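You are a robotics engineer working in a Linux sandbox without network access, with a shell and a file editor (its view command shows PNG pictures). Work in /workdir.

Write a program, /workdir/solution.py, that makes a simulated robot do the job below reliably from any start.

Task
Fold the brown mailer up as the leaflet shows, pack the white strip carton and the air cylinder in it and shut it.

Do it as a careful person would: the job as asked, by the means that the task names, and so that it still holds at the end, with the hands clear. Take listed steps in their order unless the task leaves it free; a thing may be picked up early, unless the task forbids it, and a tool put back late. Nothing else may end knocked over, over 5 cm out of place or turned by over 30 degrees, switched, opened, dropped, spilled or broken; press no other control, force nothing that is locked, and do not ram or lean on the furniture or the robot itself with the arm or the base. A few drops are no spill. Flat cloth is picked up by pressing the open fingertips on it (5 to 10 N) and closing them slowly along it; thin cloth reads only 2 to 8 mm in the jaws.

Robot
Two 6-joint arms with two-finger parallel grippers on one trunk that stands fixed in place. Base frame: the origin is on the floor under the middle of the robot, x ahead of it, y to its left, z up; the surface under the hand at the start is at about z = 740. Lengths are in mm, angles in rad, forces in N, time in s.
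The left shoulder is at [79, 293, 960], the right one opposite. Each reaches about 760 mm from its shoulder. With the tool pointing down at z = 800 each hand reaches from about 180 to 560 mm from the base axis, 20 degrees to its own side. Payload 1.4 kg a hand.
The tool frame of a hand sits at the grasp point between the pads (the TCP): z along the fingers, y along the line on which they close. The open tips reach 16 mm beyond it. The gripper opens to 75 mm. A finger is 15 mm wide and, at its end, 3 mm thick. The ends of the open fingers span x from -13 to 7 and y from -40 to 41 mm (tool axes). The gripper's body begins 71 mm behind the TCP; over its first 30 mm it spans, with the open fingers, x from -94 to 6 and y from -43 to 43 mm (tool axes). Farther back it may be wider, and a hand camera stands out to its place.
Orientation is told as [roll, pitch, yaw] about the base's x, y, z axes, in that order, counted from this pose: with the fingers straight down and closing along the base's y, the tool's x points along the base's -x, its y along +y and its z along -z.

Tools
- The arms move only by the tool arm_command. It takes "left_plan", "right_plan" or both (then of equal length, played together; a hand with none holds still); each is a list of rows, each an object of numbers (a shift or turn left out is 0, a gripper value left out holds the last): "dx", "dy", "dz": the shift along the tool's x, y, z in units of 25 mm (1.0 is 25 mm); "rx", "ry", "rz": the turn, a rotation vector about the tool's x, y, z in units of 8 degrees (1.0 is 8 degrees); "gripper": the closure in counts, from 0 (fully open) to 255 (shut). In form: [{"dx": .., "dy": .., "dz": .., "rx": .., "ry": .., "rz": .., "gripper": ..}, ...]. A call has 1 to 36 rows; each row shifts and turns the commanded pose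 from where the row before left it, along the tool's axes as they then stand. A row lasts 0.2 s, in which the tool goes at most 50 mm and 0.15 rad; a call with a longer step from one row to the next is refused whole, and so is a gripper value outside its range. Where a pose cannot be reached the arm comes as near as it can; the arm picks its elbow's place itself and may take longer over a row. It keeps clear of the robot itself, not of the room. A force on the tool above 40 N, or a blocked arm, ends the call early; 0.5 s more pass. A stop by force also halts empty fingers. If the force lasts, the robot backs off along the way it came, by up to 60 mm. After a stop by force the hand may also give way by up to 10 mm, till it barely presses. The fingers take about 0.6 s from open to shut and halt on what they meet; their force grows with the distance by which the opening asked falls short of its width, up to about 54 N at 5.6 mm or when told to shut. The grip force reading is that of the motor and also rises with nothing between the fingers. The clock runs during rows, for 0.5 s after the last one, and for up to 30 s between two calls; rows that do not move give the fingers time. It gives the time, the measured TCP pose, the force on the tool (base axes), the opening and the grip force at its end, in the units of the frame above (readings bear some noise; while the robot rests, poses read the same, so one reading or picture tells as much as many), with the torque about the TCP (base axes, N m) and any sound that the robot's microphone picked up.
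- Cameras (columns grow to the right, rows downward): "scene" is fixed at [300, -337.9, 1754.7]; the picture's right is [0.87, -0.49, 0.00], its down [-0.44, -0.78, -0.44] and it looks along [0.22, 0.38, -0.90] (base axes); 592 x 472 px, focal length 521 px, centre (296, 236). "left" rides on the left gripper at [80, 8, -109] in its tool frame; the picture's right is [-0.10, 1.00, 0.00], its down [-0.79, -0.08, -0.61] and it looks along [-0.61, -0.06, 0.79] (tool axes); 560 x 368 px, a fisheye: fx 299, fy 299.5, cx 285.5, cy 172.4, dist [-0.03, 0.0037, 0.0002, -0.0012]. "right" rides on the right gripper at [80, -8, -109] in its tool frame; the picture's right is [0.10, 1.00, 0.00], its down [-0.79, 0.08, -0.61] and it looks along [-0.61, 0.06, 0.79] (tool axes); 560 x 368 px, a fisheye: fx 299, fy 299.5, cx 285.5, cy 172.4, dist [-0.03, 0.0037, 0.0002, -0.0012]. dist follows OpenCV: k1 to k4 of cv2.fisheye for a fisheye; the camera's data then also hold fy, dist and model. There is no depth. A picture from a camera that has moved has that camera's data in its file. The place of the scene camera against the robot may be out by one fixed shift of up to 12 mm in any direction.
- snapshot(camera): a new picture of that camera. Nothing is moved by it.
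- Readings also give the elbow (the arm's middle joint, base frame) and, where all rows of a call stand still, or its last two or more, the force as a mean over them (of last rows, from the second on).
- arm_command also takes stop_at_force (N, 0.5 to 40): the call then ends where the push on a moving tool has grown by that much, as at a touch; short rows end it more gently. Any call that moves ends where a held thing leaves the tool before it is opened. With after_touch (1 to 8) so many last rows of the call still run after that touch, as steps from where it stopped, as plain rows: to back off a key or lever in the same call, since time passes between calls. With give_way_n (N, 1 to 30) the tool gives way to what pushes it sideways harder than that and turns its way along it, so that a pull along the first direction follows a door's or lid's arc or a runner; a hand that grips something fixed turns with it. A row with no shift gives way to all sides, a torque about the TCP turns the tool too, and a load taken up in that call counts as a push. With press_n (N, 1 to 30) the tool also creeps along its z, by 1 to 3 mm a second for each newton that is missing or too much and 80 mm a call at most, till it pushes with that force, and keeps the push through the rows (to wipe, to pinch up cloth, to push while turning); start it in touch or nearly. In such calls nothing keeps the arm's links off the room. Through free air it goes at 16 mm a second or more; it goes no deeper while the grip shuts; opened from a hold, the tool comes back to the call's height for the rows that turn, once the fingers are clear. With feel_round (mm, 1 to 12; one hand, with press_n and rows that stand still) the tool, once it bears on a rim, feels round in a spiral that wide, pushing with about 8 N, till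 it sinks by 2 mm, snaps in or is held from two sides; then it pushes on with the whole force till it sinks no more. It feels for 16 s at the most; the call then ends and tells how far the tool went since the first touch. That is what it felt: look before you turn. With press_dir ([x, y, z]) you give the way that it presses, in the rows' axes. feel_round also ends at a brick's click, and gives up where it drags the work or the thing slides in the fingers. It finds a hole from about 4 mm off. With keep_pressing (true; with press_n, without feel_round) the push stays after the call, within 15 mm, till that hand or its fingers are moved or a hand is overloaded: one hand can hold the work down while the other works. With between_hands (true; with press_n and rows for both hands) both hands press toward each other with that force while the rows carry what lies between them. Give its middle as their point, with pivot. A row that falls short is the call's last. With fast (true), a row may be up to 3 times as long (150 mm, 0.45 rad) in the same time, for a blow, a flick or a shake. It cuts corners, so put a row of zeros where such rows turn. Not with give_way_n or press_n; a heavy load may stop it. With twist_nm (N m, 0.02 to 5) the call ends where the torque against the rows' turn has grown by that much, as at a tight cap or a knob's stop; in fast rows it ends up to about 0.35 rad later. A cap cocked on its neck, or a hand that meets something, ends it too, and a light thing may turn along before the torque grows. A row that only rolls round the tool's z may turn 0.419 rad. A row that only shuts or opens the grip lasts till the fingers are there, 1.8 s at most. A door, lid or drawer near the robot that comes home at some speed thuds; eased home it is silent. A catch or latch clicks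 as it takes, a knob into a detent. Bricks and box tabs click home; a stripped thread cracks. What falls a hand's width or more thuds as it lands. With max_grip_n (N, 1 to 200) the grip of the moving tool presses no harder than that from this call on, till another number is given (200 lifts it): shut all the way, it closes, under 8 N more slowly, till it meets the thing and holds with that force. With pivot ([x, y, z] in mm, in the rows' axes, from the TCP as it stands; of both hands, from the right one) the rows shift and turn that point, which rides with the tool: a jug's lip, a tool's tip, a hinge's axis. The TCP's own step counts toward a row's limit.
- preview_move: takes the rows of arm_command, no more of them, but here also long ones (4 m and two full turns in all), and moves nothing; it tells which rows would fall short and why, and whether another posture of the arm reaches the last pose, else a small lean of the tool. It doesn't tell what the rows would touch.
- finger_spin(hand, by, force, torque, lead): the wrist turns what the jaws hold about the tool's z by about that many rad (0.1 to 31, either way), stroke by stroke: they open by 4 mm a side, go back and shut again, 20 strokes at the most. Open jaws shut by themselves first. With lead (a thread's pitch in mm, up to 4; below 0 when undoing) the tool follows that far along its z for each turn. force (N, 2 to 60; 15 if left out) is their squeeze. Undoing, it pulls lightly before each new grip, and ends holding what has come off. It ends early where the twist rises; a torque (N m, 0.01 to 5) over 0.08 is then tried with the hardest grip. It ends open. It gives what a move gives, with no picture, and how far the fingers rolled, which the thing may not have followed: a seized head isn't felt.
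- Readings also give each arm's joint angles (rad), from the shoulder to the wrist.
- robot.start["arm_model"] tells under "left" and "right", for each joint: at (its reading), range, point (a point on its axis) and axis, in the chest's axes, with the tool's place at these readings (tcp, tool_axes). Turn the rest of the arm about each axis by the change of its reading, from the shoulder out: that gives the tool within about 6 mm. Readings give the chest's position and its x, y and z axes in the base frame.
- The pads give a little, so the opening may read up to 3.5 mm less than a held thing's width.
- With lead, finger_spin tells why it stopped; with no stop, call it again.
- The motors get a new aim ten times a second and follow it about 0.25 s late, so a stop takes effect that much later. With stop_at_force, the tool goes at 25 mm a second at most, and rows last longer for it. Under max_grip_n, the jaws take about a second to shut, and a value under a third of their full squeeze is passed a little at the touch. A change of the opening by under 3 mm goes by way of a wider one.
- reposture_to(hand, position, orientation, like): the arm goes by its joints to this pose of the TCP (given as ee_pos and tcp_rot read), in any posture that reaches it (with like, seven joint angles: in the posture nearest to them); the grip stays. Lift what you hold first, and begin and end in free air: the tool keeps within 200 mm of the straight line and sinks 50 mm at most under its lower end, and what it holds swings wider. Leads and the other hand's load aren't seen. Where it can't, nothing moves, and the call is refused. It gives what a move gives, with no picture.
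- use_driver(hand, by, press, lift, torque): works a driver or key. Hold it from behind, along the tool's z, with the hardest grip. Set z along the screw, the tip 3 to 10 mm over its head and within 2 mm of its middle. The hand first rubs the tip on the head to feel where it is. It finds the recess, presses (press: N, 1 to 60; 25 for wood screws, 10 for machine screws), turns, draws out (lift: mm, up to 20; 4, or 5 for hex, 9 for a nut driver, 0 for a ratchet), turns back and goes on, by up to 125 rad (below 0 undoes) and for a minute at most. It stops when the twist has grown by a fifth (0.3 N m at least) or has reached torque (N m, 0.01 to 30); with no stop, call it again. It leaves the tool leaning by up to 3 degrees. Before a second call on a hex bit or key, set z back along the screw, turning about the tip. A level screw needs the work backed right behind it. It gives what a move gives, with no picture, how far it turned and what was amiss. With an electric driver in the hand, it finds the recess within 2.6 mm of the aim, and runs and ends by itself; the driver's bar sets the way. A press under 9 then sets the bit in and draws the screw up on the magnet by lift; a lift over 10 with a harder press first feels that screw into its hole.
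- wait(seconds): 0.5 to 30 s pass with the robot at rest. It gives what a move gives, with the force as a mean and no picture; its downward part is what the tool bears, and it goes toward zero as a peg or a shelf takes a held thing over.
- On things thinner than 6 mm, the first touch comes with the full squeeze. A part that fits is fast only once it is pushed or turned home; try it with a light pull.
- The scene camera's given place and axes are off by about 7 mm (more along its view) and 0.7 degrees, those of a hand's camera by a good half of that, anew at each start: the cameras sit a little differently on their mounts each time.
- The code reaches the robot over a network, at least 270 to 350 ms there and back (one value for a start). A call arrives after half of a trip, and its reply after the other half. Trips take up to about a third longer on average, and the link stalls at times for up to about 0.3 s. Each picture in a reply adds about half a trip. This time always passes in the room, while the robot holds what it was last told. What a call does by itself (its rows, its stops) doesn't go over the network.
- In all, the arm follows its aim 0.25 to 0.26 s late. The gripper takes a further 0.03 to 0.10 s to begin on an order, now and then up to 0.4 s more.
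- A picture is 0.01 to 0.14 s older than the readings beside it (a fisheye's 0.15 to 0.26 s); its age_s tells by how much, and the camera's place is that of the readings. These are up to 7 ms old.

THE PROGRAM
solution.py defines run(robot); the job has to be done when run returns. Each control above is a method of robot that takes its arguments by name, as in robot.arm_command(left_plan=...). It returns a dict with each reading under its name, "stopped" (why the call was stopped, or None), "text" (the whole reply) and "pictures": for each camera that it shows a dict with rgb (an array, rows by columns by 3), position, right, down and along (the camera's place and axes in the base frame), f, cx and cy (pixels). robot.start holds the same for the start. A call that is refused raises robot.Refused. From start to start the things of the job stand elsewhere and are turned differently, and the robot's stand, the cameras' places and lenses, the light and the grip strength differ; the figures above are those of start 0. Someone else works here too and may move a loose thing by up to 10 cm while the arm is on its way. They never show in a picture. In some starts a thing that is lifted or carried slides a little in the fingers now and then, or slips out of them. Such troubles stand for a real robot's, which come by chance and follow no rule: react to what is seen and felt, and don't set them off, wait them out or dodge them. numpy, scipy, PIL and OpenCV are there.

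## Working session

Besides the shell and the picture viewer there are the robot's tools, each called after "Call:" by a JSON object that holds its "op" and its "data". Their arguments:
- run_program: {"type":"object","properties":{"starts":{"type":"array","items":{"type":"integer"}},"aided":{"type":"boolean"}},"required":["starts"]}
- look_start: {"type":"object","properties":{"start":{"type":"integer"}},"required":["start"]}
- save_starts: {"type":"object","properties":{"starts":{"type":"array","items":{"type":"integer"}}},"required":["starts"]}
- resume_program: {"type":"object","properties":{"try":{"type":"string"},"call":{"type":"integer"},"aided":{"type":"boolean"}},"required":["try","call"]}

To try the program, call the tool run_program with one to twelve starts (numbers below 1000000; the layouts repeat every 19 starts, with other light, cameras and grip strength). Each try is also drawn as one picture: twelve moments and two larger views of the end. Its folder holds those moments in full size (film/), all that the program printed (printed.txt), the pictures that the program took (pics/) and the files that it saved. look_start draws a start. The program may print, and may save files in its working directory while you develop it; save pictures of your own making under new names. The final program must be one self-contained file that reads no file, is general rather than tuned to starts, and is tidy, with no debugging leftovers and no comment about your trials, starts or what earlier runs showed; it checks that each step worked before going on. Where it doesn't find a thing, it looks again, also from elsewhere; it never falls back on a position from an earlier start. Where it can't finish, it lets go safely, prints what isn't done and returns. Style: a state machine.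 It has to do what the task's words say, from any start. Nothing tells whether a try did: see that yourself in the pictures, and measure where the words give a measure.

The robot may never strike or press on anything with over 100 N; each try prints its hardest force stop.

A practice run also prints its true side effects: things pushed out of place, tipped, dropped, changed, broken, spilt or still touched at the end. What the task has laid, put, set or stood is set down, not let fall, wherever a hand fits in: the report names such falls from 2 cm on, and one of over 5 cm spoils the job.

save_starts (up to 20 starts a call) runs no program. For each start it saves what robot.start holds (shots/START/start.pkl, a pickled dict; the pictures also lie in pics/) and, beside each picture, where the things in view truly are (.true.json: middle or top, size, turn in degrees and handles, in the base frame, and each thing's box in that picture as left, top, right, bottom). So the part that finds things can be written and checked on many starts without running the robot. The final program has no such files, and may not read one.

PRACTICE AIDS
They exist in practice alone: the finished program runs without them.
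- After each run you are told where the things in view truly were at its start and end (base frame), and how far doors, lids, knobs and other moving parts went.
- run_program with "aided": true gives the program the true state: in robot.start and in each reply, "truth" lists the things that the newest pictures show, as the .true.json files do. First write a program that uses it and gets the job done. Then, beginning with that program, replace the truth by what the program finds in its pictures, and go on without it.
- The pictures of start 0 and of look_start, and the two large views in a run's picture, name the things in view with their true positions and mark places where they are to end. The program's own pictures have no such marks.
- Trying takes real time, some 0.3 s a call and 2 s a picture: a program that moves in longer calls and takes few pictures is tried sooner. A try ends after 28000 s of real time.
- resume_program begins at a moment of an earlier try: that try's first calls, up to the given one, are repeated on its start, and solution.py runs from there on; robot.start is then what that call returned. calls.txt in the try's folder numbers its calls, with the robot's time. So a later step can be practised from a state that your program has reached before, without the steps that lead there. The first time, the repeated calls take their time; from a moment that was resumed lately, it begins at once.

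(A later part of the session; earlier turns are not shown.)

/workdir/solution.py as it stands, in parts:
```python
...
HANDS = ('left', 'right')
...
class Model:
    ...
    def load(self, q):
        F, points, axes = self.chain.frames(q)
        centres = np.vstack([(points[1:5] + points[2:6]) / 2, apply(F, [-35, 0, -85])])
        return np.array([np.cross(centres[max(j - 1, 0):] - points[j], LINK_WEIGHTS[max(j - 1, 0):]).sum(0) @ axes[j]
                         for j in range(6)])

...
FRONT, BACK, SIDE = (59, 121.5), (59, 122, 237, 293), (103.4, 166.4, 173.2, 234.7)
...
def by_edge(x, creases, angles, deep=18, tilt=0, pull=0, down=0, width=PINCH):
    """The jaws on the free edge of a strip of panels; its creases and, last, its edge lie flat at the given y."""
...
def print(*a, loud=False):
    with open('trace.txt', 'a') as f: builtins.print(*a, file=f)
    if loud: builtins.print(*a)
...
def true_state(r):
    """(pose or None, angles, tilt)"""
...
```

```bash
cd /workdir && sed -n '/^317 roll_side/,$p' runs/056_start9/trace.txt | cut -c1-170
```

```text
317 roll_side:22 r(-3,-64,65)d(-7,-2,-7)F(-1,-0,-0)w45 LBe=90 Ri=105 Rt=8
318 roll_side:22 r(-0,-65,58)d(-8,-4,-6)F(-0,-1,2)w40 M(374,10,-2.5) Ri=115
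319 roll_side:22 r(2,-68,52)d(-10,-3,-5)F(-0,-1,-0)w36 RBe=90 RFe=90 Ri=124 Ro=90
320 roll_side:22 r(3,-73,45)d(-10,-3,-4)F(-2,-2,2)w30 Ri=133
321 roll_side:22 r(4,-79,39)d(-10,-1,-1)F(-3,-3,3)w25g6 Ri=137 Rt=12
322 roll_side:22 r(4,-87,33)d(-10,-5,3)F(-1,-0,-0)w17 M(373,8,-2.5) Ri=127 Rt=38 stopped: stopped in row 2 (right hand): the held thing left the tool; the commanded pose 
323 roll_side:22 l(-14,7,3)d(-3,6,-4)F(1,-1,16)w0 M(372,9,-2.6) Li=98
324 roll_side:22 r(4,-87,33)d(-10,-2,1)F(-4,-4,4)w17g4
325 latch:4 r(-6,-100,32)d(-0,-0,1)F(1,-1,-0)w12g9 M(372,9,-2.8) Ri=124 Rt=49
326 latch:5 r(-36,-100,69)d(-9,-2,6)F(-0,2,-1)w10 M(377,11,-0.3) Ri=120 Rt=58 stopped: stopped in row 9 (right hand): the held thing left the tool; the commanded pose is 
327 latch:5 l(-14,7,3)d(-2,7,-4)F(1,0,16)w0 M(376,11,-0.2)
328 latch:5 r(-36,-100,69)d(-7,-2,4)F(-6,-3,8)w10 Ri=119 Rt=60
329 latch:7 r(-36,-100,66)d(-8,-2,5)F(-7,-0,17)w10 M(377,11,0.0) Ri=107 Rt=72
330 latch:7 r(-36,-100,66)d(-8,-2,3)F(-7,0,22)w10 M(377,11,0.2) Ri=98 Rt=83 heard: click, click heard: click, click
331 latch:10 #41 scene
332 latch:11 r(-36,-100,85)d(-3,-2,-6)F(-0,-0,-0)w10 M(377,11,0.3) Ri=101 Rt=79
333 latch:22 r(-36,-100,85)d(-2,-2,-6)F(1,0,-2)w28
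334 latch:23 r(-20,-100,100)d(-1,-3,-3)F(-0,0,-2)w28
335 roll_side:25 r(-45,-200,130)d(1,-1,-1)F(1,0,-1)w28 RBe=90
336 see:3 #42 scene
   see 0.92 M(373,10,0.8) err(-1.9,-0.3,-0.2) sd(0.8,0.7,0.3) F=87~1/84 B=83~1/84 lid=8~2/? LFe=86~7/90 LBe=87~7/90 Lo=90~7/90 Lt=94~7/82 Li=92~7/98 RFe=83~2/90 RBe=82~2/
== 336 roll_side right t=812 23:40:35
== 336 pack t=812 23:40:35
337 pack:1 l(-45,200,130)d(-5,3,-0)F(1,-0,-2)w0 r(-45,-200,130)d(0,-1,-2)F(-3,0,-2)w28 M(377,11,0.0) Lw=1
338 pick:9 r(147,-340,100)d(-0,-0,-0)F(-2,-0,-0)w75 F=84 lid=7
339 look_at:2 #43 right
   item carton 0.69 (588,-317,-153) err(2.9,18.6,1.3)
340 pick:9 r(151,-359,100)d(-0,-2,0)F(-2,-1,-1)w75 flap=-1
341 look_at:2 #44 right
   item carton 0.67 (588,-318,-154) err(2.9,19.8,-0.2)
342 pick:18 r(211,-331,7)d(4,-1,14)F(4,-1,6)w75
343 pick:19 r(211,-331,7)d(8,-0,14)F(2,0,4)w0
344 pick:22 r(211,-331,7)d(7,-0,15)F(-1,0,1)w74
345 pick:23 r(211,-331,92)d(1,-0,-4)F(-0,1,-1)w74
346 pick:9 r(150,-359,100)d(1,-2,-5)F(1,-1,0)w74
347 look_at:2 #45 right
   item carton 0.68 (595,-326,-153) err(3.8,19.6,0.3)
348 pick:18 r(218,-339,7)d(2,-4,14)F(2,-1,6)w74
349 pick:19 r(218,-339,7)d(6,-1,14)F(-1,0,3)w0
350 pick:22 r(218,-339,7)d(7,-2,16)F(-0,-0,0)w75
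351 pick:23 r(218,-339,92)d(-1,-3,-4)F(-9,0,-0)w75
352 pick:9 r(158,-368,100)d(1,-0,-2)F(-0,0,-0)w75
353 look_at:2 #46 right
   item carton 0.67 (603,-330,-153) err(0.9,19.0,1.3)
354 pick:18 r(226,-343,7)d(3,-0,14)F(-2,0,4)w75
355 pick:19 r(226,-343,7)d(6,2,14)F(-3,-0,4)w0
356 pick:22 r(226,-343,7)d(6,2,15)F(1,-0,0)w75
357 pick:23 r(226,-343,92)d(2,-2,3)F(-7,1,-2)w75
358 pick:9 r(166,-373,100)d(6,-4,3)F(4,-1,2)w75
359 look_at:2 #47 right
   item carton 0.62 (597,-344,-153) err(14.6,15.1,0.3)
360 stand_asi:6 l(-45,200,260)d(2,-0,-0)F(-4,2,-2)w0
361 stand_asi:7 l(-67,401,305)d(2,-4,12)F(-1,-2,-3)w75 RBe=90 RFe=90 Ri=101 Ro=90 Rt=79
362 stand_asi:6 r(166,-373,200)d(1,-2,4)F(-4,1,-2)w75 flap=-1
363 stand_asi:7 r(-150,-548,305)d(-2,-1,-5)F(0,-2,1)w75 LBe=90 LFe=90 Li=98 Lo=90 Lt=82
364 find:3 #48 scene
   item carton 0.86 (602,-325,-154) err(2.3,0.3,-1.2)
365 pick:9 r(164,-366,100)d(-0,-2,3)F(-2,1,0)w75 lid=7 RBe=90 RFe=90 Ri=101 Ro=90 Rt=79
366 look_at:2 #49 right
   item carton 0.85 (601,-324,-153) err(2.5,-1.5,0.3)
367 pick:18 r(224,-336,7)d(3,-1,5)F(0,1,0)w75 B=84
368 pick:19 r(224,-336,7)d(3,-1,4)F(-3,2,1)w45
369 transfer:6 r(224,-336,92)d(-0,-1,1)F(-6,1,-1)w45 lid=7
370 transfer:7 r(-5,-230,95)d(1,-1,-5)F(5,1,-1)w45 M(377,11,0.2) B=84 flap=-1 F=84
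371 transfer:8 r(0,0,24)d(22,21,26)F(-1,-1,2)w45 M(377,16,0.7 t4 z4) LBe=90 LFe=90 Li=98 Lo=90 Lt=82 lid=9
372 transfer:16 r(0,0,10)d(29,25,37)F(-0,-2,5)w45 M(377,16,0.5 t6 z6) Li=99 lid=11
373 transfer:17 r(0,0,10)d(10,7,14)F(-2,-3,3)w55 M(377,16,0.5 t2 z2) Lt=80 lid=2 RFe=90 Rt=78
374 transfer:18 r(0,0,105)d(2,-0,-3)F(-1,0,-2)w55 M(377,16,0.5) flap=-1 lid=6
375 pack:4 r(-30,0,12)d(3,2,4)F(-0,1,0)w0 LBe=90 LFe=90 Lo=90
376 pack:5 r(7,0,12)d(3,2,3)F(-2,-1,1)w0
377 pack:6 r(-45,-200,130)d(-2,1,-2)F(2,1,0)w0 flap=-1 lid=6
378 see:3 #50 scene
   see 1.01 M(374,16,1.0) err(-0.8,0.9,-0.3) sd(0.4,0.4,0.2) F=86~1/84 B=83~1/84 lid=6~2/6 LFe=86~2/? LBe=86~1/? Lo=90~1/? Lt=95~5/80 Li=92~5/? RFe=80~2/90 RBe=80~2/90 Ro
379 pick:9 l(95,405,100)d(-4,6,8)F(0,1,-1)w75 Lw=1
380 look_at:2 #51 left
   item cylinder 0.88 (498,397,-35) err(-10.9,0.3,-0.2)
381 pick:18 l(130,379,7)d(-5,10,9)F(-0,1,0)w75 LBe=90
382 pick:19 l(130,379,7)d(-6,10,6)F(-2,1,0)w32
383 transfer:6 l(130,379,92)d(-7,9,-1)F(3,1,-2)w32
384 transfer:7 l(-17,230,95)d(-6,7,-1)F(3,-1,-2)w32 M(377,16,1.0) LBe=90 LFe=90 Li=99 Lo=90 Lt=80
385 transfer:8 l(-17,0,24)d(-9,7,-7)F(1,-0,0)w32 M(377,16,0.5) B=84 F=84
386 transfer:16 l(-17,0,10)d(-8,8,6)F(2,-3,8)w32
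387 transfer:17 l(-17,0,10)d(-8,9,-0)F(0,1,0)w39 M(376,15,0.0)
388 transfer:18 l(-17,0,105)d(-6,7,-11)F(-1,2,-2)w39 flap=-1 lid=6
389 pack:9 l(-45,200,130)d(-4,3,1)F(-3,-0,0)w39 Lw=1 RBe=90 Ro=90
390 see:3 #52 scene
   see 0.99 M(373,16,0.4) err(-1.0,1.2,-0.3) sd(0.4,0.4,0.2) F=85~1/? B=83~1/? lid=6~2/? LFe=86~2/90 LBe=87~1/90 Lo=90~1/90 Lt=95~5/80 Li=92~5/99 RFe=80~2/90 RBe=80~2/90 
== 390 wing left t=942 23:42:28
391 hold:4 l(-45,200,130)d(-5,4,1)F(-4,-1,-2)w39 r(-45,-200,130)d(-1,-0,-2)F(0,-1,-0)w0
392 hold:5 r(-14,-1,36)d(-1,-1,1)F(-3,-2,1)w0 B=84 F=84 lid=6
393 hold:6 r(-14,-1,22)d(-6,-4,-5)F(1,-1,16)w0 LBe=90
394 wing:9 l(91,131,113)d(-5,6,-8)F(3,2,-1)w30 Lw=1
395 wing:11 l(32,109,114)d(-3,8,-5)F(3,2,-2)w56 B=87 LBe=90 Lw=49
396 wing:12 #53 scene
397 wing:14 l(29,95,115)d(-3,7,-6)F(1,3,0)w52 Lw=74
398 wing:14 l(31,80,119)d(-3,8,-9)F(3,3,-2)w43 Lw=97
399 wing:14 l(35,68,122)d(-2,11,-11)F(1,2,-1)w40 Lw=117 lid=7
400 wing:14 l(40,57,124)d(-8,8,-12)F(1,1,0)w34 Lw=133 lid=5
401 wing:15 l(43,62,114)d(-7,5,-3)F(-1,-0,1)w29 Lw=137
402 wing:16 #54 scene
403 wing:17 Lw=136
404 wing:19 l(38,149,114)d(-6,4,0)F(-2,-2,-0)w60 LFe=90 Lw=80 RBe=90
405 see:3 #55 scene
   see 0.89 M(372,16,0.2) err(-1.6,1.5,-0.5) sd(0.9,0.4,0.3) F=87~1/84 B=85~2/87 lid=7~2/? LFe=86~2/90 LBe=87~1/? Lo=90~1/90 Lt=94~5/80 Li=91~5/99 Lw=80~1/80 RFe=80~7/90 
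== 405 wing right t=977 23:43:04
406 hold:4 l(-45,200,130)d(-4,6,1)F(4,0,-1)w60 r(-45,-200,130)d(-1,1,-4)F(0,1,-2)w0 LBe=90
407 hold:5 l(-14,1,36)d(-8,10,-7)F(2,-0,-1)w0 B=87 F=84 lid=6
408 hold:6 l(-14,1,22)d(-9,12,-4)F(-1,1,20)w0
409 wing:9 r(85,-131,115)d(-1,-1,-6)F(-0,-0,-1)w30 RBe=90
410 wing:11 r(27,-109,112)d(4,-1,-1)F(3,-2,-1)w56 B=88 Ro=90 Rt=78 Rw=60
411 wing:12 #56 scene lid=12
412 wing:14 r(23,-95,112)d(5,-3,-3)F(-3,-2,0)w52 lid=11 Rw=84
413 wing:14 r(20,-83,114)d(7,-4,-3)F(2,-3,-0)w42 lid=9 Rw=103
414 wing:14 r(21,-72,115)d(4,-3,-4)F(1,-2,-2)w39 lid=8 Rw=119
415 wing:14 r(28,-64,116)d(2,-5,-2)F(-3,-0,-2)w34 lid=6 Rw=130
416 wing:15 r(37,-62,113)d(-1,-3,0)F(2,-2,-2)w29 lid=4 Rw=140
417 wing:16 #57 scene
418 wing:17
419 wing:19 r(32,-149,113)d(-1,0,1)F(-2,1,1)w60 lid=6 RFe=90 Rw=82
420 see:3 #58 scene
   see 0.73 M(371,15,0.5) err(-2.2,0.7,-0.2) sd(1.1,0.7,0.5) F=87~1/84 B=87~2/88 lid=5~3/6 LFe=86~7/90 LBe=87~7/90 Lo=90~7/90 Lt=94~7/80 Li=91~7/99 Lw=80~7/? RFe=80~2/90 
== 420 flap t=1016 23:43:42
421 flap:6 l(-45,200,130)d(-7,3,2)F(-2,-1,-2)w0 r(-45,-200,130)d(1,-0,0)F(4,-0,0)w60 Lw=80 Ro=90
422 flap:7 l(56,70,217)d(-4,-1,-6)F(0,0,-1)w40 flap=-1
423 flap:8 l(56,70,217)d(-4,-1,-6)F(1,1,0)w2g58 M(375,15,0.0 t0 z1) flap=-4 lid=7
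424 flap:10 l(36,70,186)d(-8,-2,-5)F(-2,1,5)w2g58 M(397,13,-4.0) flap=58 LFe=90 lid=19
425 flap:11 #59 scene
426 flap:12
427 flap:14 l(30,70,202)d(-2,1,-5)F(-0,-1,-1)w2g58 M(391,16,-1.0 t0 z1) flap=37 lid=16
428 flap:15 l(30,130,202)d(-3,0,-5)F(0,-1,-2)w20 M(391,16,-1.0) flap=30 LFe=90 lid=8
429 see:3 #60 scene
   see 0.88 M(388,17,-0.7) err(-0.3,1.3,-0.5) sd(0.5,0.4,0.2) F=86~1/? B=88~2/? lid=7~3/8 flap=48~6/30 LFe=86~2/90 LBe=87~1/? Lo=90~1/90 Lt=95~5/80 Li=91~5/99 Lw=80~1/80 
== 429 tuck t=1041 23:44:07
430 tuck:13 l(23,0,213)d(-0,-3,-7)F(3,-2,2)w55 B=88 flap=33 LBe=90 lid=12 RBe=90
431 tuck:15 l(16,0,168)d(1,1,1)F(4,-3,7)w44 B=91 flap=31 Li=99 lid=22
432 tuck:16 #61 scene F=84
433 tuck:19 l(42,0,157)d(8,5,-14)F(-5,3,-0)w38 M(366,18,-2.0) flap=30 LBe=90 lid=17 Ri=102
434 tuck:20 #62 scene M(360,18,-1.0) lid=15
435 tuck:19 l(26,-0,144)d(14,5,-8)F(3,-1,0)w39 M(356,18,-1.0) lid=19 RBe=90
436 tuck:20 #63 scene Ri=102
437 tuck:19 l(16,0,131)d(20,4,2)F(4,-1,4)w42 M(350,18,-1.0) Lw=81 lid=22 Rw=83
438 tuck:20 #64 scene M(350,18,-1.0 t0 z1)
439 tuck:19 l(4,0,119)d(21,1,16)F(3,0,6)w42 M(326,17,-1.0) Lt=82 Lw=82 lid=23
440 tuck:20 #65 scene RFe=90
441 tuck:19 l(-4,0,108)d(9,-1,7)F(5,-3,3)w43 M(326,17,-0.7) flap=29 F=84 Lo=90 Lt=80 Lw=88 lid=44 Rw=88
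442 tuck:20 #66 scene
443 tuck:19 l(-11,0,96)d(12,-2,16)F(1,1,5)w43 M(326,17,-1.0) lid=55 Ro=90
444 tuck:20 #67 scene
445 tuck:25 l(-11,0,95)d(17,-4,16)F(1,1,3)w63 M(309,16,-2.1) lid=59
446 tuck:27 l(-18,0,67)d(17,-4,31)F(1,4,18)w63 Lo=90 Lw=89 lid=80 Rw=89
447 tuck:28 #68 scene
448 tuck:29 M(309,16,-2.3) lid=81 Ro=90
449 tuck:30 l(-18,0,82)d(17,-4,18)F(2,1,2)w63 M(309,16,-2.4) flap=29
450 stand_asi:6 l(-18,0,260)d(3,0,-13)F(0,1,-1)w64 M(299,20,-2.1) Lw=88 lid=52 RFe=90 Ro=90 Rw=88
451 stand_asi:7 l(-93,392,305)d(2,-3,12)F(-1,-1,-2)w74
452 stand_asi:6 r(-57,-203,260)d(-2,-0,-1)F(-1,-0,-1)w60
453 stand_asi:7 r(-151,-559,305)d(-1,1,-2)F(-0,3,-3)w75 M(299,20,-2.0) LBe=90 LFe=90 Li=99 Lo=90
454 see:3 #69 scene
   see 0.78 M(304,20,-1.5) err(7.1,2.2,-0.2) sd(0.4,0.5,0.2) F=79~2/? B=97~1/? lid=38~3/? flap=89~7/29 LFe=88~1/90 LBe=87~2/90 Lo=91~1/90 Lt=95~5/80 Li=90~5/99 Lw=79~1/88
455 tuck:34
456 see:3 #70 scene
   see 0.78 M(304,20,-1.5) err(7.0,2.0,-0.2) sd(0.4,0.5,0.2) F=78~2/? B=97~1/? lid=34~2/? flap=89~7/29 LFe=88~1/90 LBe=87~2/90 Lo=91~1/90 Lt=96~5/80 Li=90~5/99 Lw=79~1/88
END None t=1115 ['M(299,20,-2.0)', 'flap=29', 'LBe=90', 'LFe=90', 'Li=99', 'Lo=90', 'Lt=80', 'Lw=88']
```

```bash
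cd /workdir && sed -n '/^== .* flap/,$p' runs/056_start15/trace.txt | cut -c1-170; cat mont2.py
```

```text
== 407 flap t=988 23:43:12
408 flap:6 l(-45,200,130)d(-3,3,-0)F(0,1,0)w0 r(-45,-200,130)d(1,-1,-0)F(2,0,0)w60 M(379,14,-1.0) Lw=80 Ro=90
409 flap:7 l(53,70,217)d(-2,-2,-10)F(1,-0,0)w40 flap=-1 lid=3
410 flap:8 l(53,70,217)d(-2,-2,-12)F(0,-0,-0)w2g52 M(378,15,-1.0 t0 z1) flap=-4 lid=4
411 flap:10 l(33,70,187)d(-7,-1,-7)F(-2,1,5)w2g52 M(398,14,-6.0) flap=57 LFe=90 Lo=90 lid=18
412 flap:11 #57 scene
413 flap:12
414 flap:14 l(27,70,203)d(-1,1,-9)F(0,-1,-0)w2g52 M(393,17,-3.0 t1 z1) flap=36 lid=14 Ri=100
415 flap:15 l(27,130,203)d(-2,2,-7)F(-1,-1,-2)w20 M(392,17,-2.0) flap=30 LFe=90 lid=6 Rw=82
416 see:3 #58 scene
   see 1.07 M(390,14,-1.8) err(1.6,1.0,-0.4) sd(0.5,0.5,0.2) F=81~1/? B=93~2/? lid=1~3/6 flap=48~6/30 LFe=84~4/90 LBe=83~5/? Lo=86~1/90 Lt=95~5/76 Li=92~5/103 Lw=82~7/80 
== 416 tuck t=1013 23:43:39
417 tuck:13 l(20,-0,214)d(-4,2,4)F(3,-3,6)w55 M(392,17,-2.0 t0 z1) B=89 flap=46 lid=3 RBe=90
418 tuck:15 l(13,0,169)d(-10,2,7)F(-3,1,8)w45 M(392,17,-2.3 t1 z1) flap=88 F=83 lid=6
419 tuck:16 #59 scene Li=103
420 tuck:19 l(38,0,158)d(4,1,20)F(-1,1,13)w37 M(392,17,-2.3 t0 z1) flap=87 lid=7
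421 tuck:20 #60 scene
422 tuck:19 l(22,0,145)d(15,-1,32)F(-1,3,15)w39 flap=90 lid=8
423 tuck:20 #61 scene
424 tuck:19 l(4,0,127)d(42,-1,47)F(-0,3,14)w42 M(393,17,-2.3 t4 z4) flap=109 lid=9
425 tuck:20 #62 scene M(393,17,-2.1 t4 z4)
426 tuck:19 l(-6,0,114)d(48,-1,58)F(-0,4,14)w42 M(393,17,-2.3 t2 z2) flap=118 RBe=90
427 tuck:20 #63 scene
428 tuck:19 l(-14,0,102)d(14,-7,15)F(-0,1,2)w42 M(396,14,-2.8) flap=103 LFe=90 lid=5
429 tuck:20 #64 scene M(396,14,-2.7) flap=69 Lo=90
430 tuck:19 l(-19,0,90)d(-3,4,-5)F(1,-1,1)w44 M(396,14,-2.6) flap=68 Ro=90
431 tuck:20 #65 scene M(396,14,-2.7)
432 tuck:25 l(-20,0,88)d(-10,8,-14)F(-2,2,-1)w64 M(375,17,-3.3) Ro=90
433 tuck:27 l(-23,0,60)d(-27,24,-29)F(0,0,1)w64 LBe=90 Rw=82
434 tuck:28 #66 scene
435 tuck:29
436 tuck:30 l(-23,0,75)d(-6,8,-12)F(0,-1,-2)w64 lid=5
437 stand_asi:6 l(-23,0,260)d(-4,-1,-13)F(-1,2,-2)w64 M(375,17,-3.0) flap=68 Lw=80 RBe=90 Rw=82
438 stand_asi:7 l(-102,393,305)d(-1,-4,9)F(-1,-1,-1)w75 M(375,17,-3.4) B=89
439 stand_asi:6 r(-55,-205,260)d(1,2,-1)F(-2,0,-3)w60
440 stand_asi:7 r(-143,-559,305)d(-0,4,-2)F(-2,3,-3)w75 M(375,17,-3.0) LBe=90 LFe=90 Li=103 Lo=90 Lt=76
441 see:3 #67 scene
   see 0.92 M(373,14,-2.8) err(1.3,1.0,-0.4) sd(0.5,0.5,0.2) F=82~1/? B=66~1/? lid=77~8/? flap=90~7/68 LFe=84~2/90 LBe=84~1/90 Lo=87~1/90 Lt=95~5/76 Li=92~5/103 Lw=75~2/8
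442 tuck:34
443 see:3 #68 scene
   see 0.92 M(372,14,-2.6) err(0.8,1.1,-0.2) sd(0.5,0.7,0.2) F=82~1/? B=66~1/? lid=76~6/? flap=89~7/68 LFe=84~2/90 LBe=85~1/90 Lo=87~1/90 Lt=95~5/76 Li=91~5/103 Lw=75~2/8
END None t=1087 ['M(375,17,-3.0)', 'flap=68', 'LBe=90', 'LFe=90', 'Li=103', 'Lo=90', 'Lt=76', 'Lw=80']
import sys,pickle,mont,cv2
d=sys.argv[1]; sel=eval('['+sys.argv[2]+']'); crop=eval(sys.argv[3]) if len(sys.argv)>3 else None
cols=int(sys.argv[4]) if len(sys.argv)>4 else 2
P=mont.pics(pickle.load(open(f'runs/{d}/log.pkl','rb')))
ims=[P[i][2]['rgb'] if not crop or P[i][1]!='scene' else P[i][2]['rgb'][crop[1]:crop[3],crop[0]:crop[2]] for i in sel]
w=1400//cols
mont.montage(ims,cols,labels=[f'{i} {P[i][1]} {P[i][0][5:]}' for i in sel],w=w,h=int(w*.7))
```

```bash
cd /workdir && python3 mont2.py 056_start9 '52,58,59,60,61,63,66,68,69' '(170,130,400,300)' 3
```

```text
(no output)
```

View /workdir/pics/m.png

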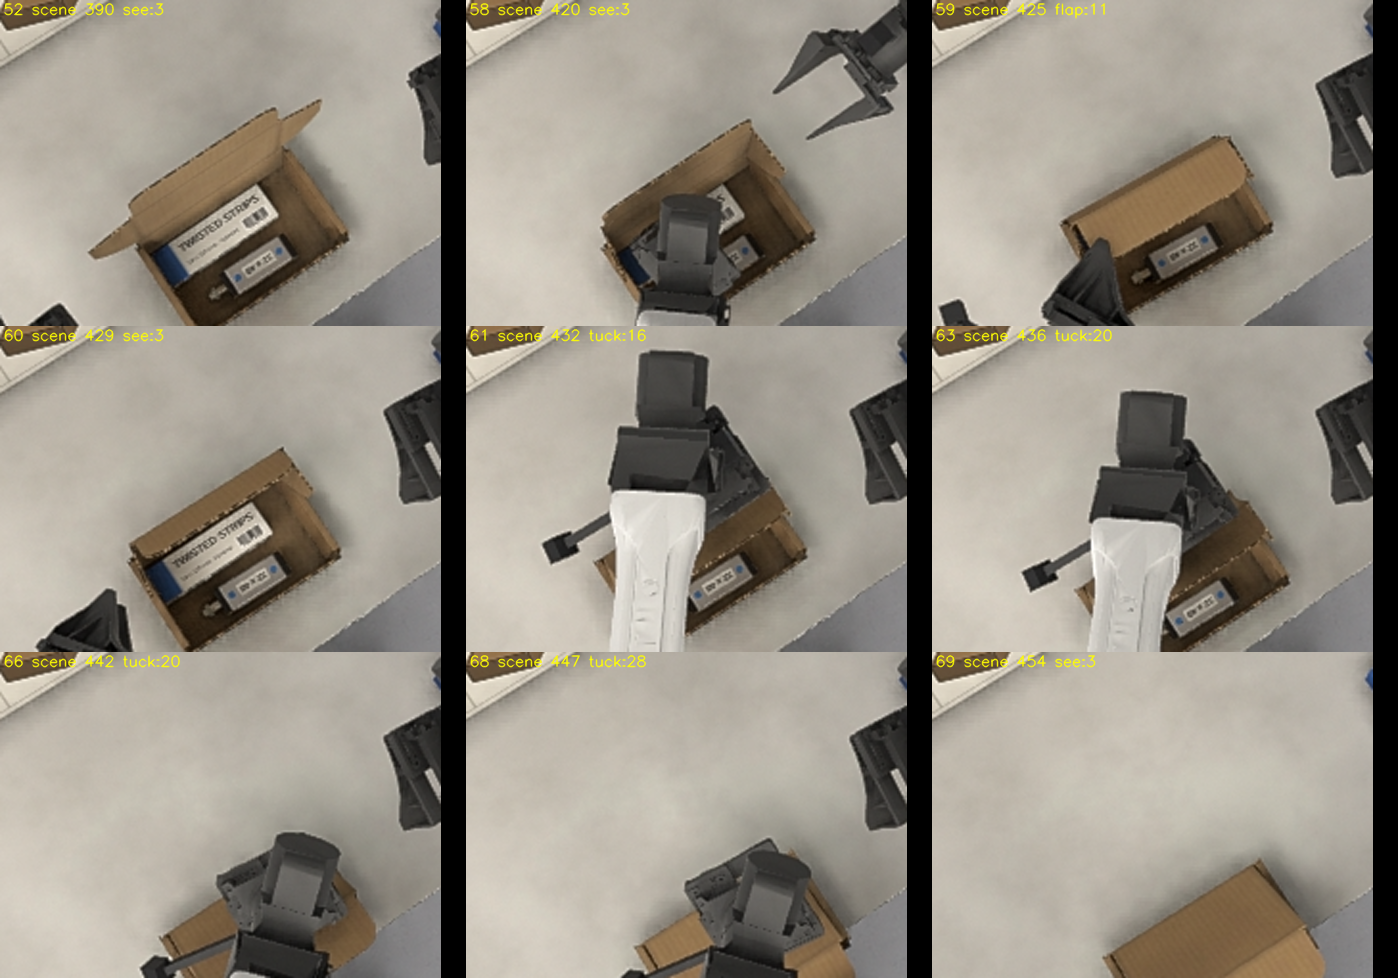

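```bash
cd /workdir && cat > lt.sh <<'E'
#!/bin/bash
# compact view of roll/latch
sed -n "/^== .* roll_side $2/,\$p" runs/$1*/trace.txt | grep -v 'hold:\|#[0-9]* scene$\|stand_asi\|anchor\|let_go' | head -${3:-60} | sed -E 's/stopped: stopped in row ([0-9]+) \((left|right) hand\): the held.*/HELD\1/; s/(left|right) hand out of reach.*/OOR/; s/ [LR][FB]e=[0-9]+(~[0-9]+\/[0-9?]+)?//g; s/heard: (click(, click)?) heard.*/\1/; s/roll_side:/r/; s/latch:/L/' | cut -c1-150
E
chmod +x lt.sh; for s in 0 5; do echo "#### $s"; ./lt.sh 056_start$s left 48; done
```

```text
#### 0
== 187 roll_side left t=513 23:34:44
191 r15 l(-6,193,64)d(0,1,0)F(-1,0,1)w50
192 r17 l(-6,99,92)d(-1,1,3)F(0,3,0)w56 Li=78 Lo=60 Lt=4
193 r19 l(-6,78,88)d(-1,-2,3)F(1,2,-1)w57 B=78 Li=70 Lo=83 Lt=2
194 r19 l(-5,69,81)d(-2,-1,4)F(-1,3,-0)w56 Lo=90 Lt=3
196 r22 l(-6,65,75)d(-1,-0,-0)F(2,0,-2)w52 M(373,12,1.4) Li=83 Lt=5 Ro=0
197 r22 l(-5,65,68)d(-4,1,-2)F(-2,1,1)w47 B=77 F=82 Li=97 Lt=7
198 r22 l(-3,65,61)d(-5,0,-2)F(-1,2,1)w47 Li=105 Lo=89 Lt=8
199 r22 l(-1,67,54)d(-7,0,-2)F(-1,1,1)w41 Li=115 Lo=90
200 r22 l(0,71,48)d(-9,-1,-1)F(-2,1,2)w36 Li=123
201 r22 l(2,77,41)d(-9,-1,2)F(-2,3,2)w30g5 B=78 Li=127 Lt=12
202 r22 l(3,83,34)d(-9,-3,6)F(-4,5,7)w26g12 Li=124 Lt=25
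203 r22 l(3,91,27)d(-9,-6,10)F(-5,4,8)w19g24 M(373,12,1.2) B=79 Lt=35
204 L4 l(-6,100,32)d(-1,-2,4)F(-1,2,0)w13g22 M(372,12,1.5) B=80 Lt=46
205 L5 l(-36,100,69)d(-4,-2,8)F(-5,-0,6)w11g7 M(382,8,-4.2) B=81 Li=121 Lt=56 lid=7
206 L7 l(-36,100,66)d(-3,-3,9)F(1,-3,0)w14 M(388,9,-1.4) B=82 Li=120 Lt=54 HELD3
207 L7 r(-14,-7,3)d(-1,-8,-6)F(1,2,13)w0 M(388,8,-0.9) Lt=55 OOR
208 L7 l(-36,100,66)d(-2,-3,9)F(1,-1,-1)w11 M(389,8,-1.1 t0 z1) Lt=57 HELD3
209 L7 r(-14,-7,3)d(-4,-9,-7)F(4,3,11)w0 M(388,8,-0.7) Lt=58 OOR
210 L7 l(-36,100,66)d(-2,-2,7)F(-4,0,12)w10 Li=119 Lt=59
211 L7 l(-36,100,66)d(-3,-2,6)F(-5,1,19)w10 Li=114 Lt=64
212 L7 l(-36,100,66)d(-4,-2,4)F(-6,-0,27)w10 B=83 F=83 Li=110 Lt=68
213 L7 l(-36,100,66)d(-4,-1,5)F(-5,2,26)w9g23 M(388,7,-0.7) Lt=70
214 L7 l(-36,100,66)d(-7,1,1)F(-5,0,29)w9g23
215 L7 l(-36,100,66)d(-7,0,1)F(-5,2,31)w11 M(388,7,-1.1) Li=109 Lt=69
217 L11 l(-36,100,85)d(-3,-2,-3)F(-0,-1,-2)w10 Li=115 Lt=63
218 L16 l(-6,96,66)d(5,1,3)F(1,1,1)w32 M(387,8,-0.3) Li=92 Lo=86 Lt=45
219 L18 l(-6,96,66)d(4,1,2)F(0,-3,3)w32 Li=93
220 L18 l(-6,96,66)d(2,1,-3)F(1,-3,8)w33g19 Li=94 Lo=87 Lt=47
221 L18 l(-6,96,66)d(-0,1,-5)F(-0,-3,15)w33g18 M(387,8,-0.5)
222 L20 l(-6,96,66)d(-0,1,-2)F(-1,0,11)w26g9 Li=105 Lo=88 Lt=45
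223 L20 l(-6,96,66)d(0,-3,2)F(1,-0,-1)w22 M(386,5,-1.9 t1 z2) Li=106 Lo=89 Lt=51 HELD3
224 L20 r(-14,-7,3)d(-4,-10,-6)F(2,1,15)w0 M(386,6,-1.6) Li=109 Lt=48 Ro=1 OOR
225 L20 l(-6,96,66)d(-2,-0,-1)F(-1,-2,12)w21g6 Li=106 Lt=52
226 L20 l(-6,96,66)d(-1,-3,-1)F(0,-0,-0)w17 M(388,4,-1.5 t1 z3) Li=110 Lt=58 HELD3
227 L20 r(-14,-7,3)d(-5,-9,-6)F(3,4,11)w0 M(388,6,-1.1) Li=111 Lt=57 OOR
228 L20 l(-6,96,66)d(-5,-1,-3)F(2,-3,9)w16g6
229 L20 l(-6,96,66)d(-4,1,-2)F(-1,1,1)w15 M(389,11,-0.3 t0 z1) Li=114 Lo=90 Lt=58 HELD3
230 L20 r(-14,-7,3)d(-5,-8,-7)F(2,3,14)w0 M(389,12,0.5) Li=117 Lt=57 OOR
231 L20 l(-6,96,66)d(-7,2,-7)F(1,-2,7)w13g4 Li=116 Lt=60
232 L20 l(-6,96,66)d(-8,2,-7)F(-2,1,10)w8g26 Li=118 Lt=62
233 L21 l(-6,96,66)d(-7,1,-6)F(-1,0,-2)w8g26
234 L22 l(-6,96,66)d(-5,0,-5)F(-1,-0,-1)w28 Li=108 Lo=89 Lt=56
235 L23 l(-20,100,100)d(-1,2,-2)F(3,-2,-1)w28 B=80 Li=74 Lo=52 Lt=39
236 r25 l(-45,200,130)d(-3,1,-3)F(-3,-0,-1)w28
   see 0.91 M(389,7,-0.3) err(1.3,-1.0,0.3) sd(0.6,0.5,0.2) F=82~2/83 B=82~1/80 lid=5~2/7 Lo=41~2/52 Lt=83~6/39 Li=91~7/74
== 237 roll_side left t=612 23:36:55
238 r15 l(-6,171,88)d(1,2,-0)F(-2,-0,1)w50
#### 5
== 210 roll_side left t=572 23:35:21
214 r15 l(-6,186,74)d(2,2,1)F(0,0,3)w51 M(372,9,0.5)
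215 r17 l(-6,99,92)d(-0,-1,3)F(-0,2,-0)w56 Li=77 Lo=62 Lt=4
216 r19 l(-6,78,88)d(1,-2,2)F(3,2,-2)w57 B=78 Li=71 Lo=81 Lt=2
217 r19 l(-7,69,82)d(1,-2,4)F(-1,3,-2)w56 Li=68 Lo=90
219 r22 l(-6,65,75)d(-0,-1,0)F(-1,1,-1)w52 Li=82 Lt=5
220 r22 l(-6,65,67)d(-3,-1,-2)F(3,0,-2)w48 Li=95 Lt=6
221 r22 l(-4,66,61)d(-4,-1,-3)F(0,2,0)w45 Li=104 Lt=8
222 r22 l(-2,69,55)d(-6,-1,-3)F(1,2,0)w39 Li=116 Lo=89 Lt=9
223 r22 l(-1,72,48)d(-6,-2,-1)F(-1,2,2)w36 Li=122 Lo=90 Lt=8
224 r22 l(-0,78,41)d(-7,-3,2)F(-3,4,3)w31 Li=127 Lt=12
225 r22 l(1,85,34)d(-7,-5,6)F(-4,3,8)w25g8 Li=124 Lt=24
226 r22 l(1,93,26)d(-8,-8,10)F(-8,5,12)w20g23 B=79 Lt=32
227 L4 l(-6,100,32)d(0,-3,5)F(-2,2,4)w14g25 B=80 Lt=43
228 L5 l(-36,100,69)d(-3,-4,13)F(-10,4,16)w12g11 M(386,2,-6.9) B=81 Li=122 Lt=53 lid=8
229 L7 l(-36,100,66)d(-2,-4,-1)F(-1,-1,6)w13g8 M(387,2,-6.5) B=82 Li=123 Lt=54
230 L7 l(-36,100,66)d(-0,-4,0)F(-0,0,4)w14 M(396,3,-1.9 t0 z1) Li=120 Lt=55 HELD5
231 L7 r(-14,-7,3)d(1,-10,-6)F(4,4,14)w0 M(393,1,-3.2 t0 z1) Lt=57
232 L7 l(-36,100,66)d(-0,-6,1)F(0,-0,-1)w11 M(395,-0,-3.1 t0 z1) Lt=58 HELD2
233 L7 r(-14,-7,3)d(8,2,3)F(1,1,-1)w0 M(393,-1,-3.6 t0 z1) stopped: stopped in row 6 (right hand): the arm was blocked (hand on something outside); th
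234 L7 r(-14,-7,3)d(-2,-8,-5)F(4,3,11)w0 M(391,-2,-4.1 t0 z1)
235 L7 l(-36,100,66)d(-3,-7,-2)F(2,-2,9)w11 M(391,-2,-3.9 t0 z1) Lt=59
236 L7 l(-36,100,66)d(-5,-5,-4)F(1,-3,14)w11
237 L7 l(-36,100,66)d(-5,-5,-3)F(-0,-2,14)w9g16 Li=121
238 L7 l(-36,100,66)d(-8,-4,-5)F(1,-3,19)w9g15 Li=120
239 L7 l(-36,100,66)d(-8,-4,-6)F(0,-2,21)w11 Lt=58
241 L11 l(-36,100,85)d(-4,-6,-6)F(1,-3,-5)w11 M(391,-2,-3.5 t0 z1) Lt=56
242 L16 l(-6,96,66)d(6,-2,5)F(1,-1,4)w31 M(390,-1,-3.0) F=81 Li=93 Lo=86 Lt=38
243 L18 l(-6,96,66)d(6,-2,4)F(2,-2,3)w32 F=82 Li=94
244 L18 l(-6,96,66)d(4,-1,1)F(3,-2,7)w32 Li=101 Lo=87 Lt=35
245 L18 l(-6,96,66)d(2,0,-3)F(2,-4,13)w32g6 Li=100 Lt=38
246 L20 l(-6,96,66)d(2,-2,-0)F(2,-3,7)w26 Li=102 Lo=88 Lt=45
247 L20 l(-6,96,66)d(4,-4,4)F(0,-1,-1)w20 M(392,-1,-2.8 t1 z3) Li=107 Lo=89 Lt=48 Ro=-1 HELD3
248 L20 r(-14,-7,3)d(-3,-7,-5)F(2,-1,18)w0 M(391,0,-3.0) F=81 Li=108 Lt=47 Ro=1
249 L20 l(-6,96,66)d(1,-2,-0)F(2,-2,9)w21 Li=107 Lt=49
250 L20 l(-6,96,66)d(3,-4,5)F(0,-1,1)w21 M(393,3,-2.3 t0 z1) B=81 Li=109 Lt=48 HELD3
251 L20 r(-14,-7,3)d(-0,-8,-4)F(-1,0,16)w0 M(392,1,-2.3 t0 z1) Li=116 Lo=90
252 L20 l(-6,96,66)d(-10,-3,-8)F(4,-4,7)w18g14 M(392,2,-1.9 t0 z1) Li=118 Lt=50
253 L20 l(-6,96,66)d(-12,-2,-8)F(-0,-1,8)w14g7 Li=120 Lt=53
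254 L20 l(-6,96,66)d(-12,-2,-7)F(-1,-1,10)w9g12 M(392,3,-1.9 t0 z1) Li=121 Lt=57
255 L21 l(-6,96,66)d(-9,-3,-4)F(-2,0,0)w9g12 B=82 Lt=58
256 L22 l(-6,96,66)d(-8,-6,-3)F(-1,0,-0)w28 M(392,3,-1.9) Li=113 Lt=48
257 L23 l(-20,100,100)d(-3,-0,-6)F(1,0,-0)w28 M(392,3,-1.8) B=80 Li=73 Lo=52 Lt=34
258 r25 l(-45,200,130)d(-6,-2,-6)F(3,-1,-0)w28 M(392,3,-1.9)
259 see:3 #41 scene
   see 0.89 M(392,3,-1.6) err(0.4,-0.5,0.4) sd(0.6,0.4,0.2) F=82~1/81 B=81~1/80 lid=7~2/8 Lo=45~1/52 Lt=82~6/34 Li=91~7/73
== 259 roll_side left t=665 23:37:16
260 r15 l(-6,164,93)d(-2,2,-3)F(1,1,1)w50
```

```bash
cd /workdir && cat src/c_box.py && cat > lp.py <<'E'
import sys,pickle,numpy as np
from solution import *
for d in sys.argv[1:]:
    L=pickle.load(open(f'runs/{d}/log.pkl','rb'))
    print('##',d)
    for tag,r,info in L:
        if ' latch:7' in tag or ' latch:5' in tag:
            M,A,t=true_state(r)
            for h in HANDS:
                if abs(r[h+'_width']-10)<5 and h+' top' in A:
                    o,tp,i=[A.get(h+' '+n,np.nan) for n in('outer','top','inner')]
                    e=by_edge(0,SIDE,(o,tp,i),deep=0).P
                    print(tag[3:6],h[0],'o%.1f t%.1f i%.1f'%(o,tp,i),'edge y%.1f z%.1f'%(e[1],e[2]),'F%.1f B%.1f'%(A.get('front',0),A.get('back',0)),'w%.1f g%.0f Fz%.0f'%(r[h+'_width'],r[h+'_grasp_force'],r[h+'_force'][2]),'click'*('click' in str(r)))
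E
python3 lp.py 056_start9 056_start0 056_start15 056_start3 | cut -c1-120 | head -90
```

```text
# ---------------------------------------------------------------- the mailer

# The mailer in its own frame: origin under the middle of the base, x toward the lid, y to the left.
CARD = 2.6
ITEMS = {'carton': (150, 45, 20), 'cylinder': (113, 32, 19)}
ITEM_HAND = {'carton': 'right', 'cylinder': 'left'}
def mirrored(points):
    return [(x, -y) for x, y in reversed(points)]
def band(x0, x1, y):
    return [(x0, -y), (x1, -y), (x1, y), (x0, y)]
def make_panels():
    """name: (parent, a point of the crease, its axis, outline), all as the blank lies flat."""
    P = {'base': (None, (0, 0), (0, 0), band(-59, 59, 103.4)),
         'front': ('base', (-59, 0), (0, 1), band(-121.5, -59, 100)),
         'back': ('base', (59, 0), (0, -1), band(59, 122, 100)),
         'lid': ('back', (122, 0), (0, -1), band(122, 237, 92)),
         'flap': ('lid', (237, 0), (0, -1), [(237, -88), (275, -88), (288, -83), (293, -70), (293, 70), (288, 83), (275, 88), (237, 88)])}
    ear = [(62, 100), (119, 100), (119, 132), (106, 155), (65, 155), (62, 152)]
    left = {'front ear': ('front', 100, [(-x, y) for x, y in reversed(ear)]),
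            'back ear': ('back', 100, ear),
            'outer': ('base', 103.4, [(-59, 103.4), (59, 103.4), (59, 166.4), (-59, 166.4)]),
            'top': ('{} outer', 166.4, [(-54, 166.4), (54, 166.4), (54, 173.2), (-54, 173.2)]),
            'inner': ('{} top', 173.2, [(-54, 173.2), (54, 173.2), (54, 234.7), (-54, 234.7)]),
            'wing': ('lid', 92, [(126, 92), (229, 92), (211, 145), (174, 145), (156, 135), (140, 122), (129, 106)])}
    for side, s in (('left', 1), ('right', -1)):
        for name, (parent, y, outline) in left.items():
            P[f'{side} {name}'] = (parent.format(side), (0, s * y), (s, 0), outline if s > 0 else mirrored(outline))
    return P
PANELS = make_panels()
def panel_poses(angles):
    T = {'base': np.eye(4)}
    for name, (parent, point, axis, _) in PANELS.items():
        if parent:
            T[name] = T[parent] @ about((*point, CARD / 2), (*axis, 0), angles.get(name, 0))
    return T
```

```bash
cd /workdir && python3 - <<'E'
import pickle
L=pickle.load(open('runs/056_start9/log.pkl','rb'))
for tag,r,info in L[215:219]:
    print(tag, list(r.keys()))
print([t for t in L[217][1]['truth']][:6])
E
```

```text
go 215 latch:7 ['stopped', 'text', 'time_s', 'left_ee_pos', 'left_tcp_rot', 'left_force', 'left_mean force', 'left_moment', 'left_width', 'left_grasp_force', 'left_joint angles', 'left_elbow', 'right_ee_pos', 'right_tcp_rot', 'right_force', 'right_mean force', 'right_moment', 'right_width', 'right_grasp_force', 'right_joint angles', 'right_elbow', "left joints allow a turn about the tool's z of", 'chest position', 'chest axes', 'truth', 'pictures']
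go 216 latch:7 ['stopped', 'text', 'time_s', 'left_ee_pos', 'left_tcp_rot', 'left_force', 'left_mean force', 'left_moment', 'left_width', 'left_grasp_force', 'left_joint angles', 'left_elbow', 'right_ee_pos', 'right_tcp_rot', 'right_force', 'right_mean force', 'right_moment', 'right_width', 'right_grasp_force', 'right_joint angles', 'right_elbow', "left joints allow a turn about the tool's z of", 'chest position', 'chest axes', 'truth', 'pictures']
go 217 latch:7 ['stopped', 'text', 'time_s', 'left_ee_pos', 'left_tcp_rot', 'left_force', 'left_mean force', 'left_moment', 'left_width', 'left_grasp_force', 'left_joint angles', 'left_elbow', 'right_ee_pos', 'right_tcp_rot', 'right_force', 'right_mean force', 'right_moment', 'right_width', 'right_grasp_force', 'right_joint angles', 'right_elbow', "left joints allow a turn about the tool's z of", 'chest position', 'chest axes', 'truth', 'pictures', 'heard']
snap 218 latch:10 ['stopped', 'text', 'time_s', 'left_ee_pos', 'left_tcp_rot', 'left_force', 'left_mean force', 'left_moment', 'left_width', 'left_grasp_force', 'left_joint angles', 'left_elbow', 'right_ee_pos', 'right_tcp_rot', 'right_force', 'right_mean force', 'right_moment', 'right_width', 'right_grasp_force', 'right_joint angles', 'right_elbow', "left joints allow a turn about the tool's z of", 'chest position', 'chest axes', 'heard', 'truth', 'pictures', 'taken']
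[{'name': 'brown mailer', 'centre': [373.0, 4.0, 741.0], 'size': [206.0, 118.0, 3.0], 'yaw': -92.0, 'tilt': 0, 'foot_top_z': [740.0, 743.0]}, {'name': 'white strip carton', 'centre': [581.0, -301.0, 750.0], 'size': [150.0, 45.0, 20.0], 'yaw': -155.0, 'tilt': 0, 'foot_top_z': [740.0, 760.0]}, {'name': 'brown mailer inside', 'top': [377.0, 4.0, 743.0], 'size': [162.0, 91.0], 'yaw': -92.0}, {'name': 'air cylinder', 'centre': [496.0, 403.0, 749.0], 'size': [113.0, 32.0, 19.0], 'yaw': 145.0, 'tilt': 0, 'foot_top_z': [740.0, 759.0]}, {'name': 'brown mailer left outer wall', 'centre': [376.0, 107.0, 773.0], 'moves': 'turns', 'axis': [1.0, -0.03, 0.0], 'pivot': [376.0, 107.0, 741.0], 'now': 90.0, 'shut_open': [90.0, 0.0]}, {'name': 'brown mailer left inner wall', 'centre': [376.0, 100.0, 774.0], 'handles': [[376.0, 100.0, 751.0]], 'moves': 'turns', 'axis': [1.0, -0.03, 0.0], 'pivot': [376.0, 100.0, 805.0], 'now': 96.9, 'shut_open': [90.0, 0.0]}]
```

```bash
cd /workdir && cat > lp.py <<'E'
import sys,pickle,numpy as np
from solution import *
for d in sys.argv[1:]:
    L=pickle.load(open(f'runs/{d}/log.pkl','rb'))
    print('##',d); A={}
    for tag,r,info in L:
        A.update(true_state(r)[1])
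        if tag.endswith(' latch:7') and not r['stopped']:
            for h in HANDS:
                if abs(r[h+'_width']-10)<5 and r[h+'_force'][2]>17:
                    o,tp,i=[A.get(h+' '+n,np.nan) for n in('outer','top','inner')]
                    e=by_edge(0,SIDE,(o,tp,i),deep=0).P
                    print(tag[3:6],h[0],'%.1f %.1f %.1f'%(o,tp,i),'y%.1f z%.1f'%(e[1],e[2]),'F%.1f B%.1f'%(A.get('front',0),A.get('back',0)),'w%.1f g%.0f F%.0f'%(r[h+'_width'],r[h+'_grasp_force'],r[h+'_force'][2]),r.get('heard',''))
E
python3 lp.py 056_start{9,0,15,3,4,7,12} | cut -c1-120 | head -120
```

```text
(no output)
```

```bash
cd /workdir && python3 lp.py 056_start9 2>&1 | tail -5; python3 - <<'E'
import pickle
L=pickle.load(open('/workdir/runs/056_start9/log.pkl','rb'))
print(repr(L[215][0]), L[215][1]['stopped'], L[215][1]['left_width'],L[215][1]['left_force'])
E
tail -5 solution.py
```

```text
'go 215 latch:7' None 8.9 [-6.3, 0.7, 27.3]
    except Exception:
        e = sys.exc_info(); print('ERROR', repr(e[1]), [(f.name, f.lineno) for f in traceback.extract_tb(e[2])], loud=True)
    finally:
        pickle.dump(spy.log, open('log.pkl', 'wb'))
FIRST=None; LAST=None; RESUME=None
```

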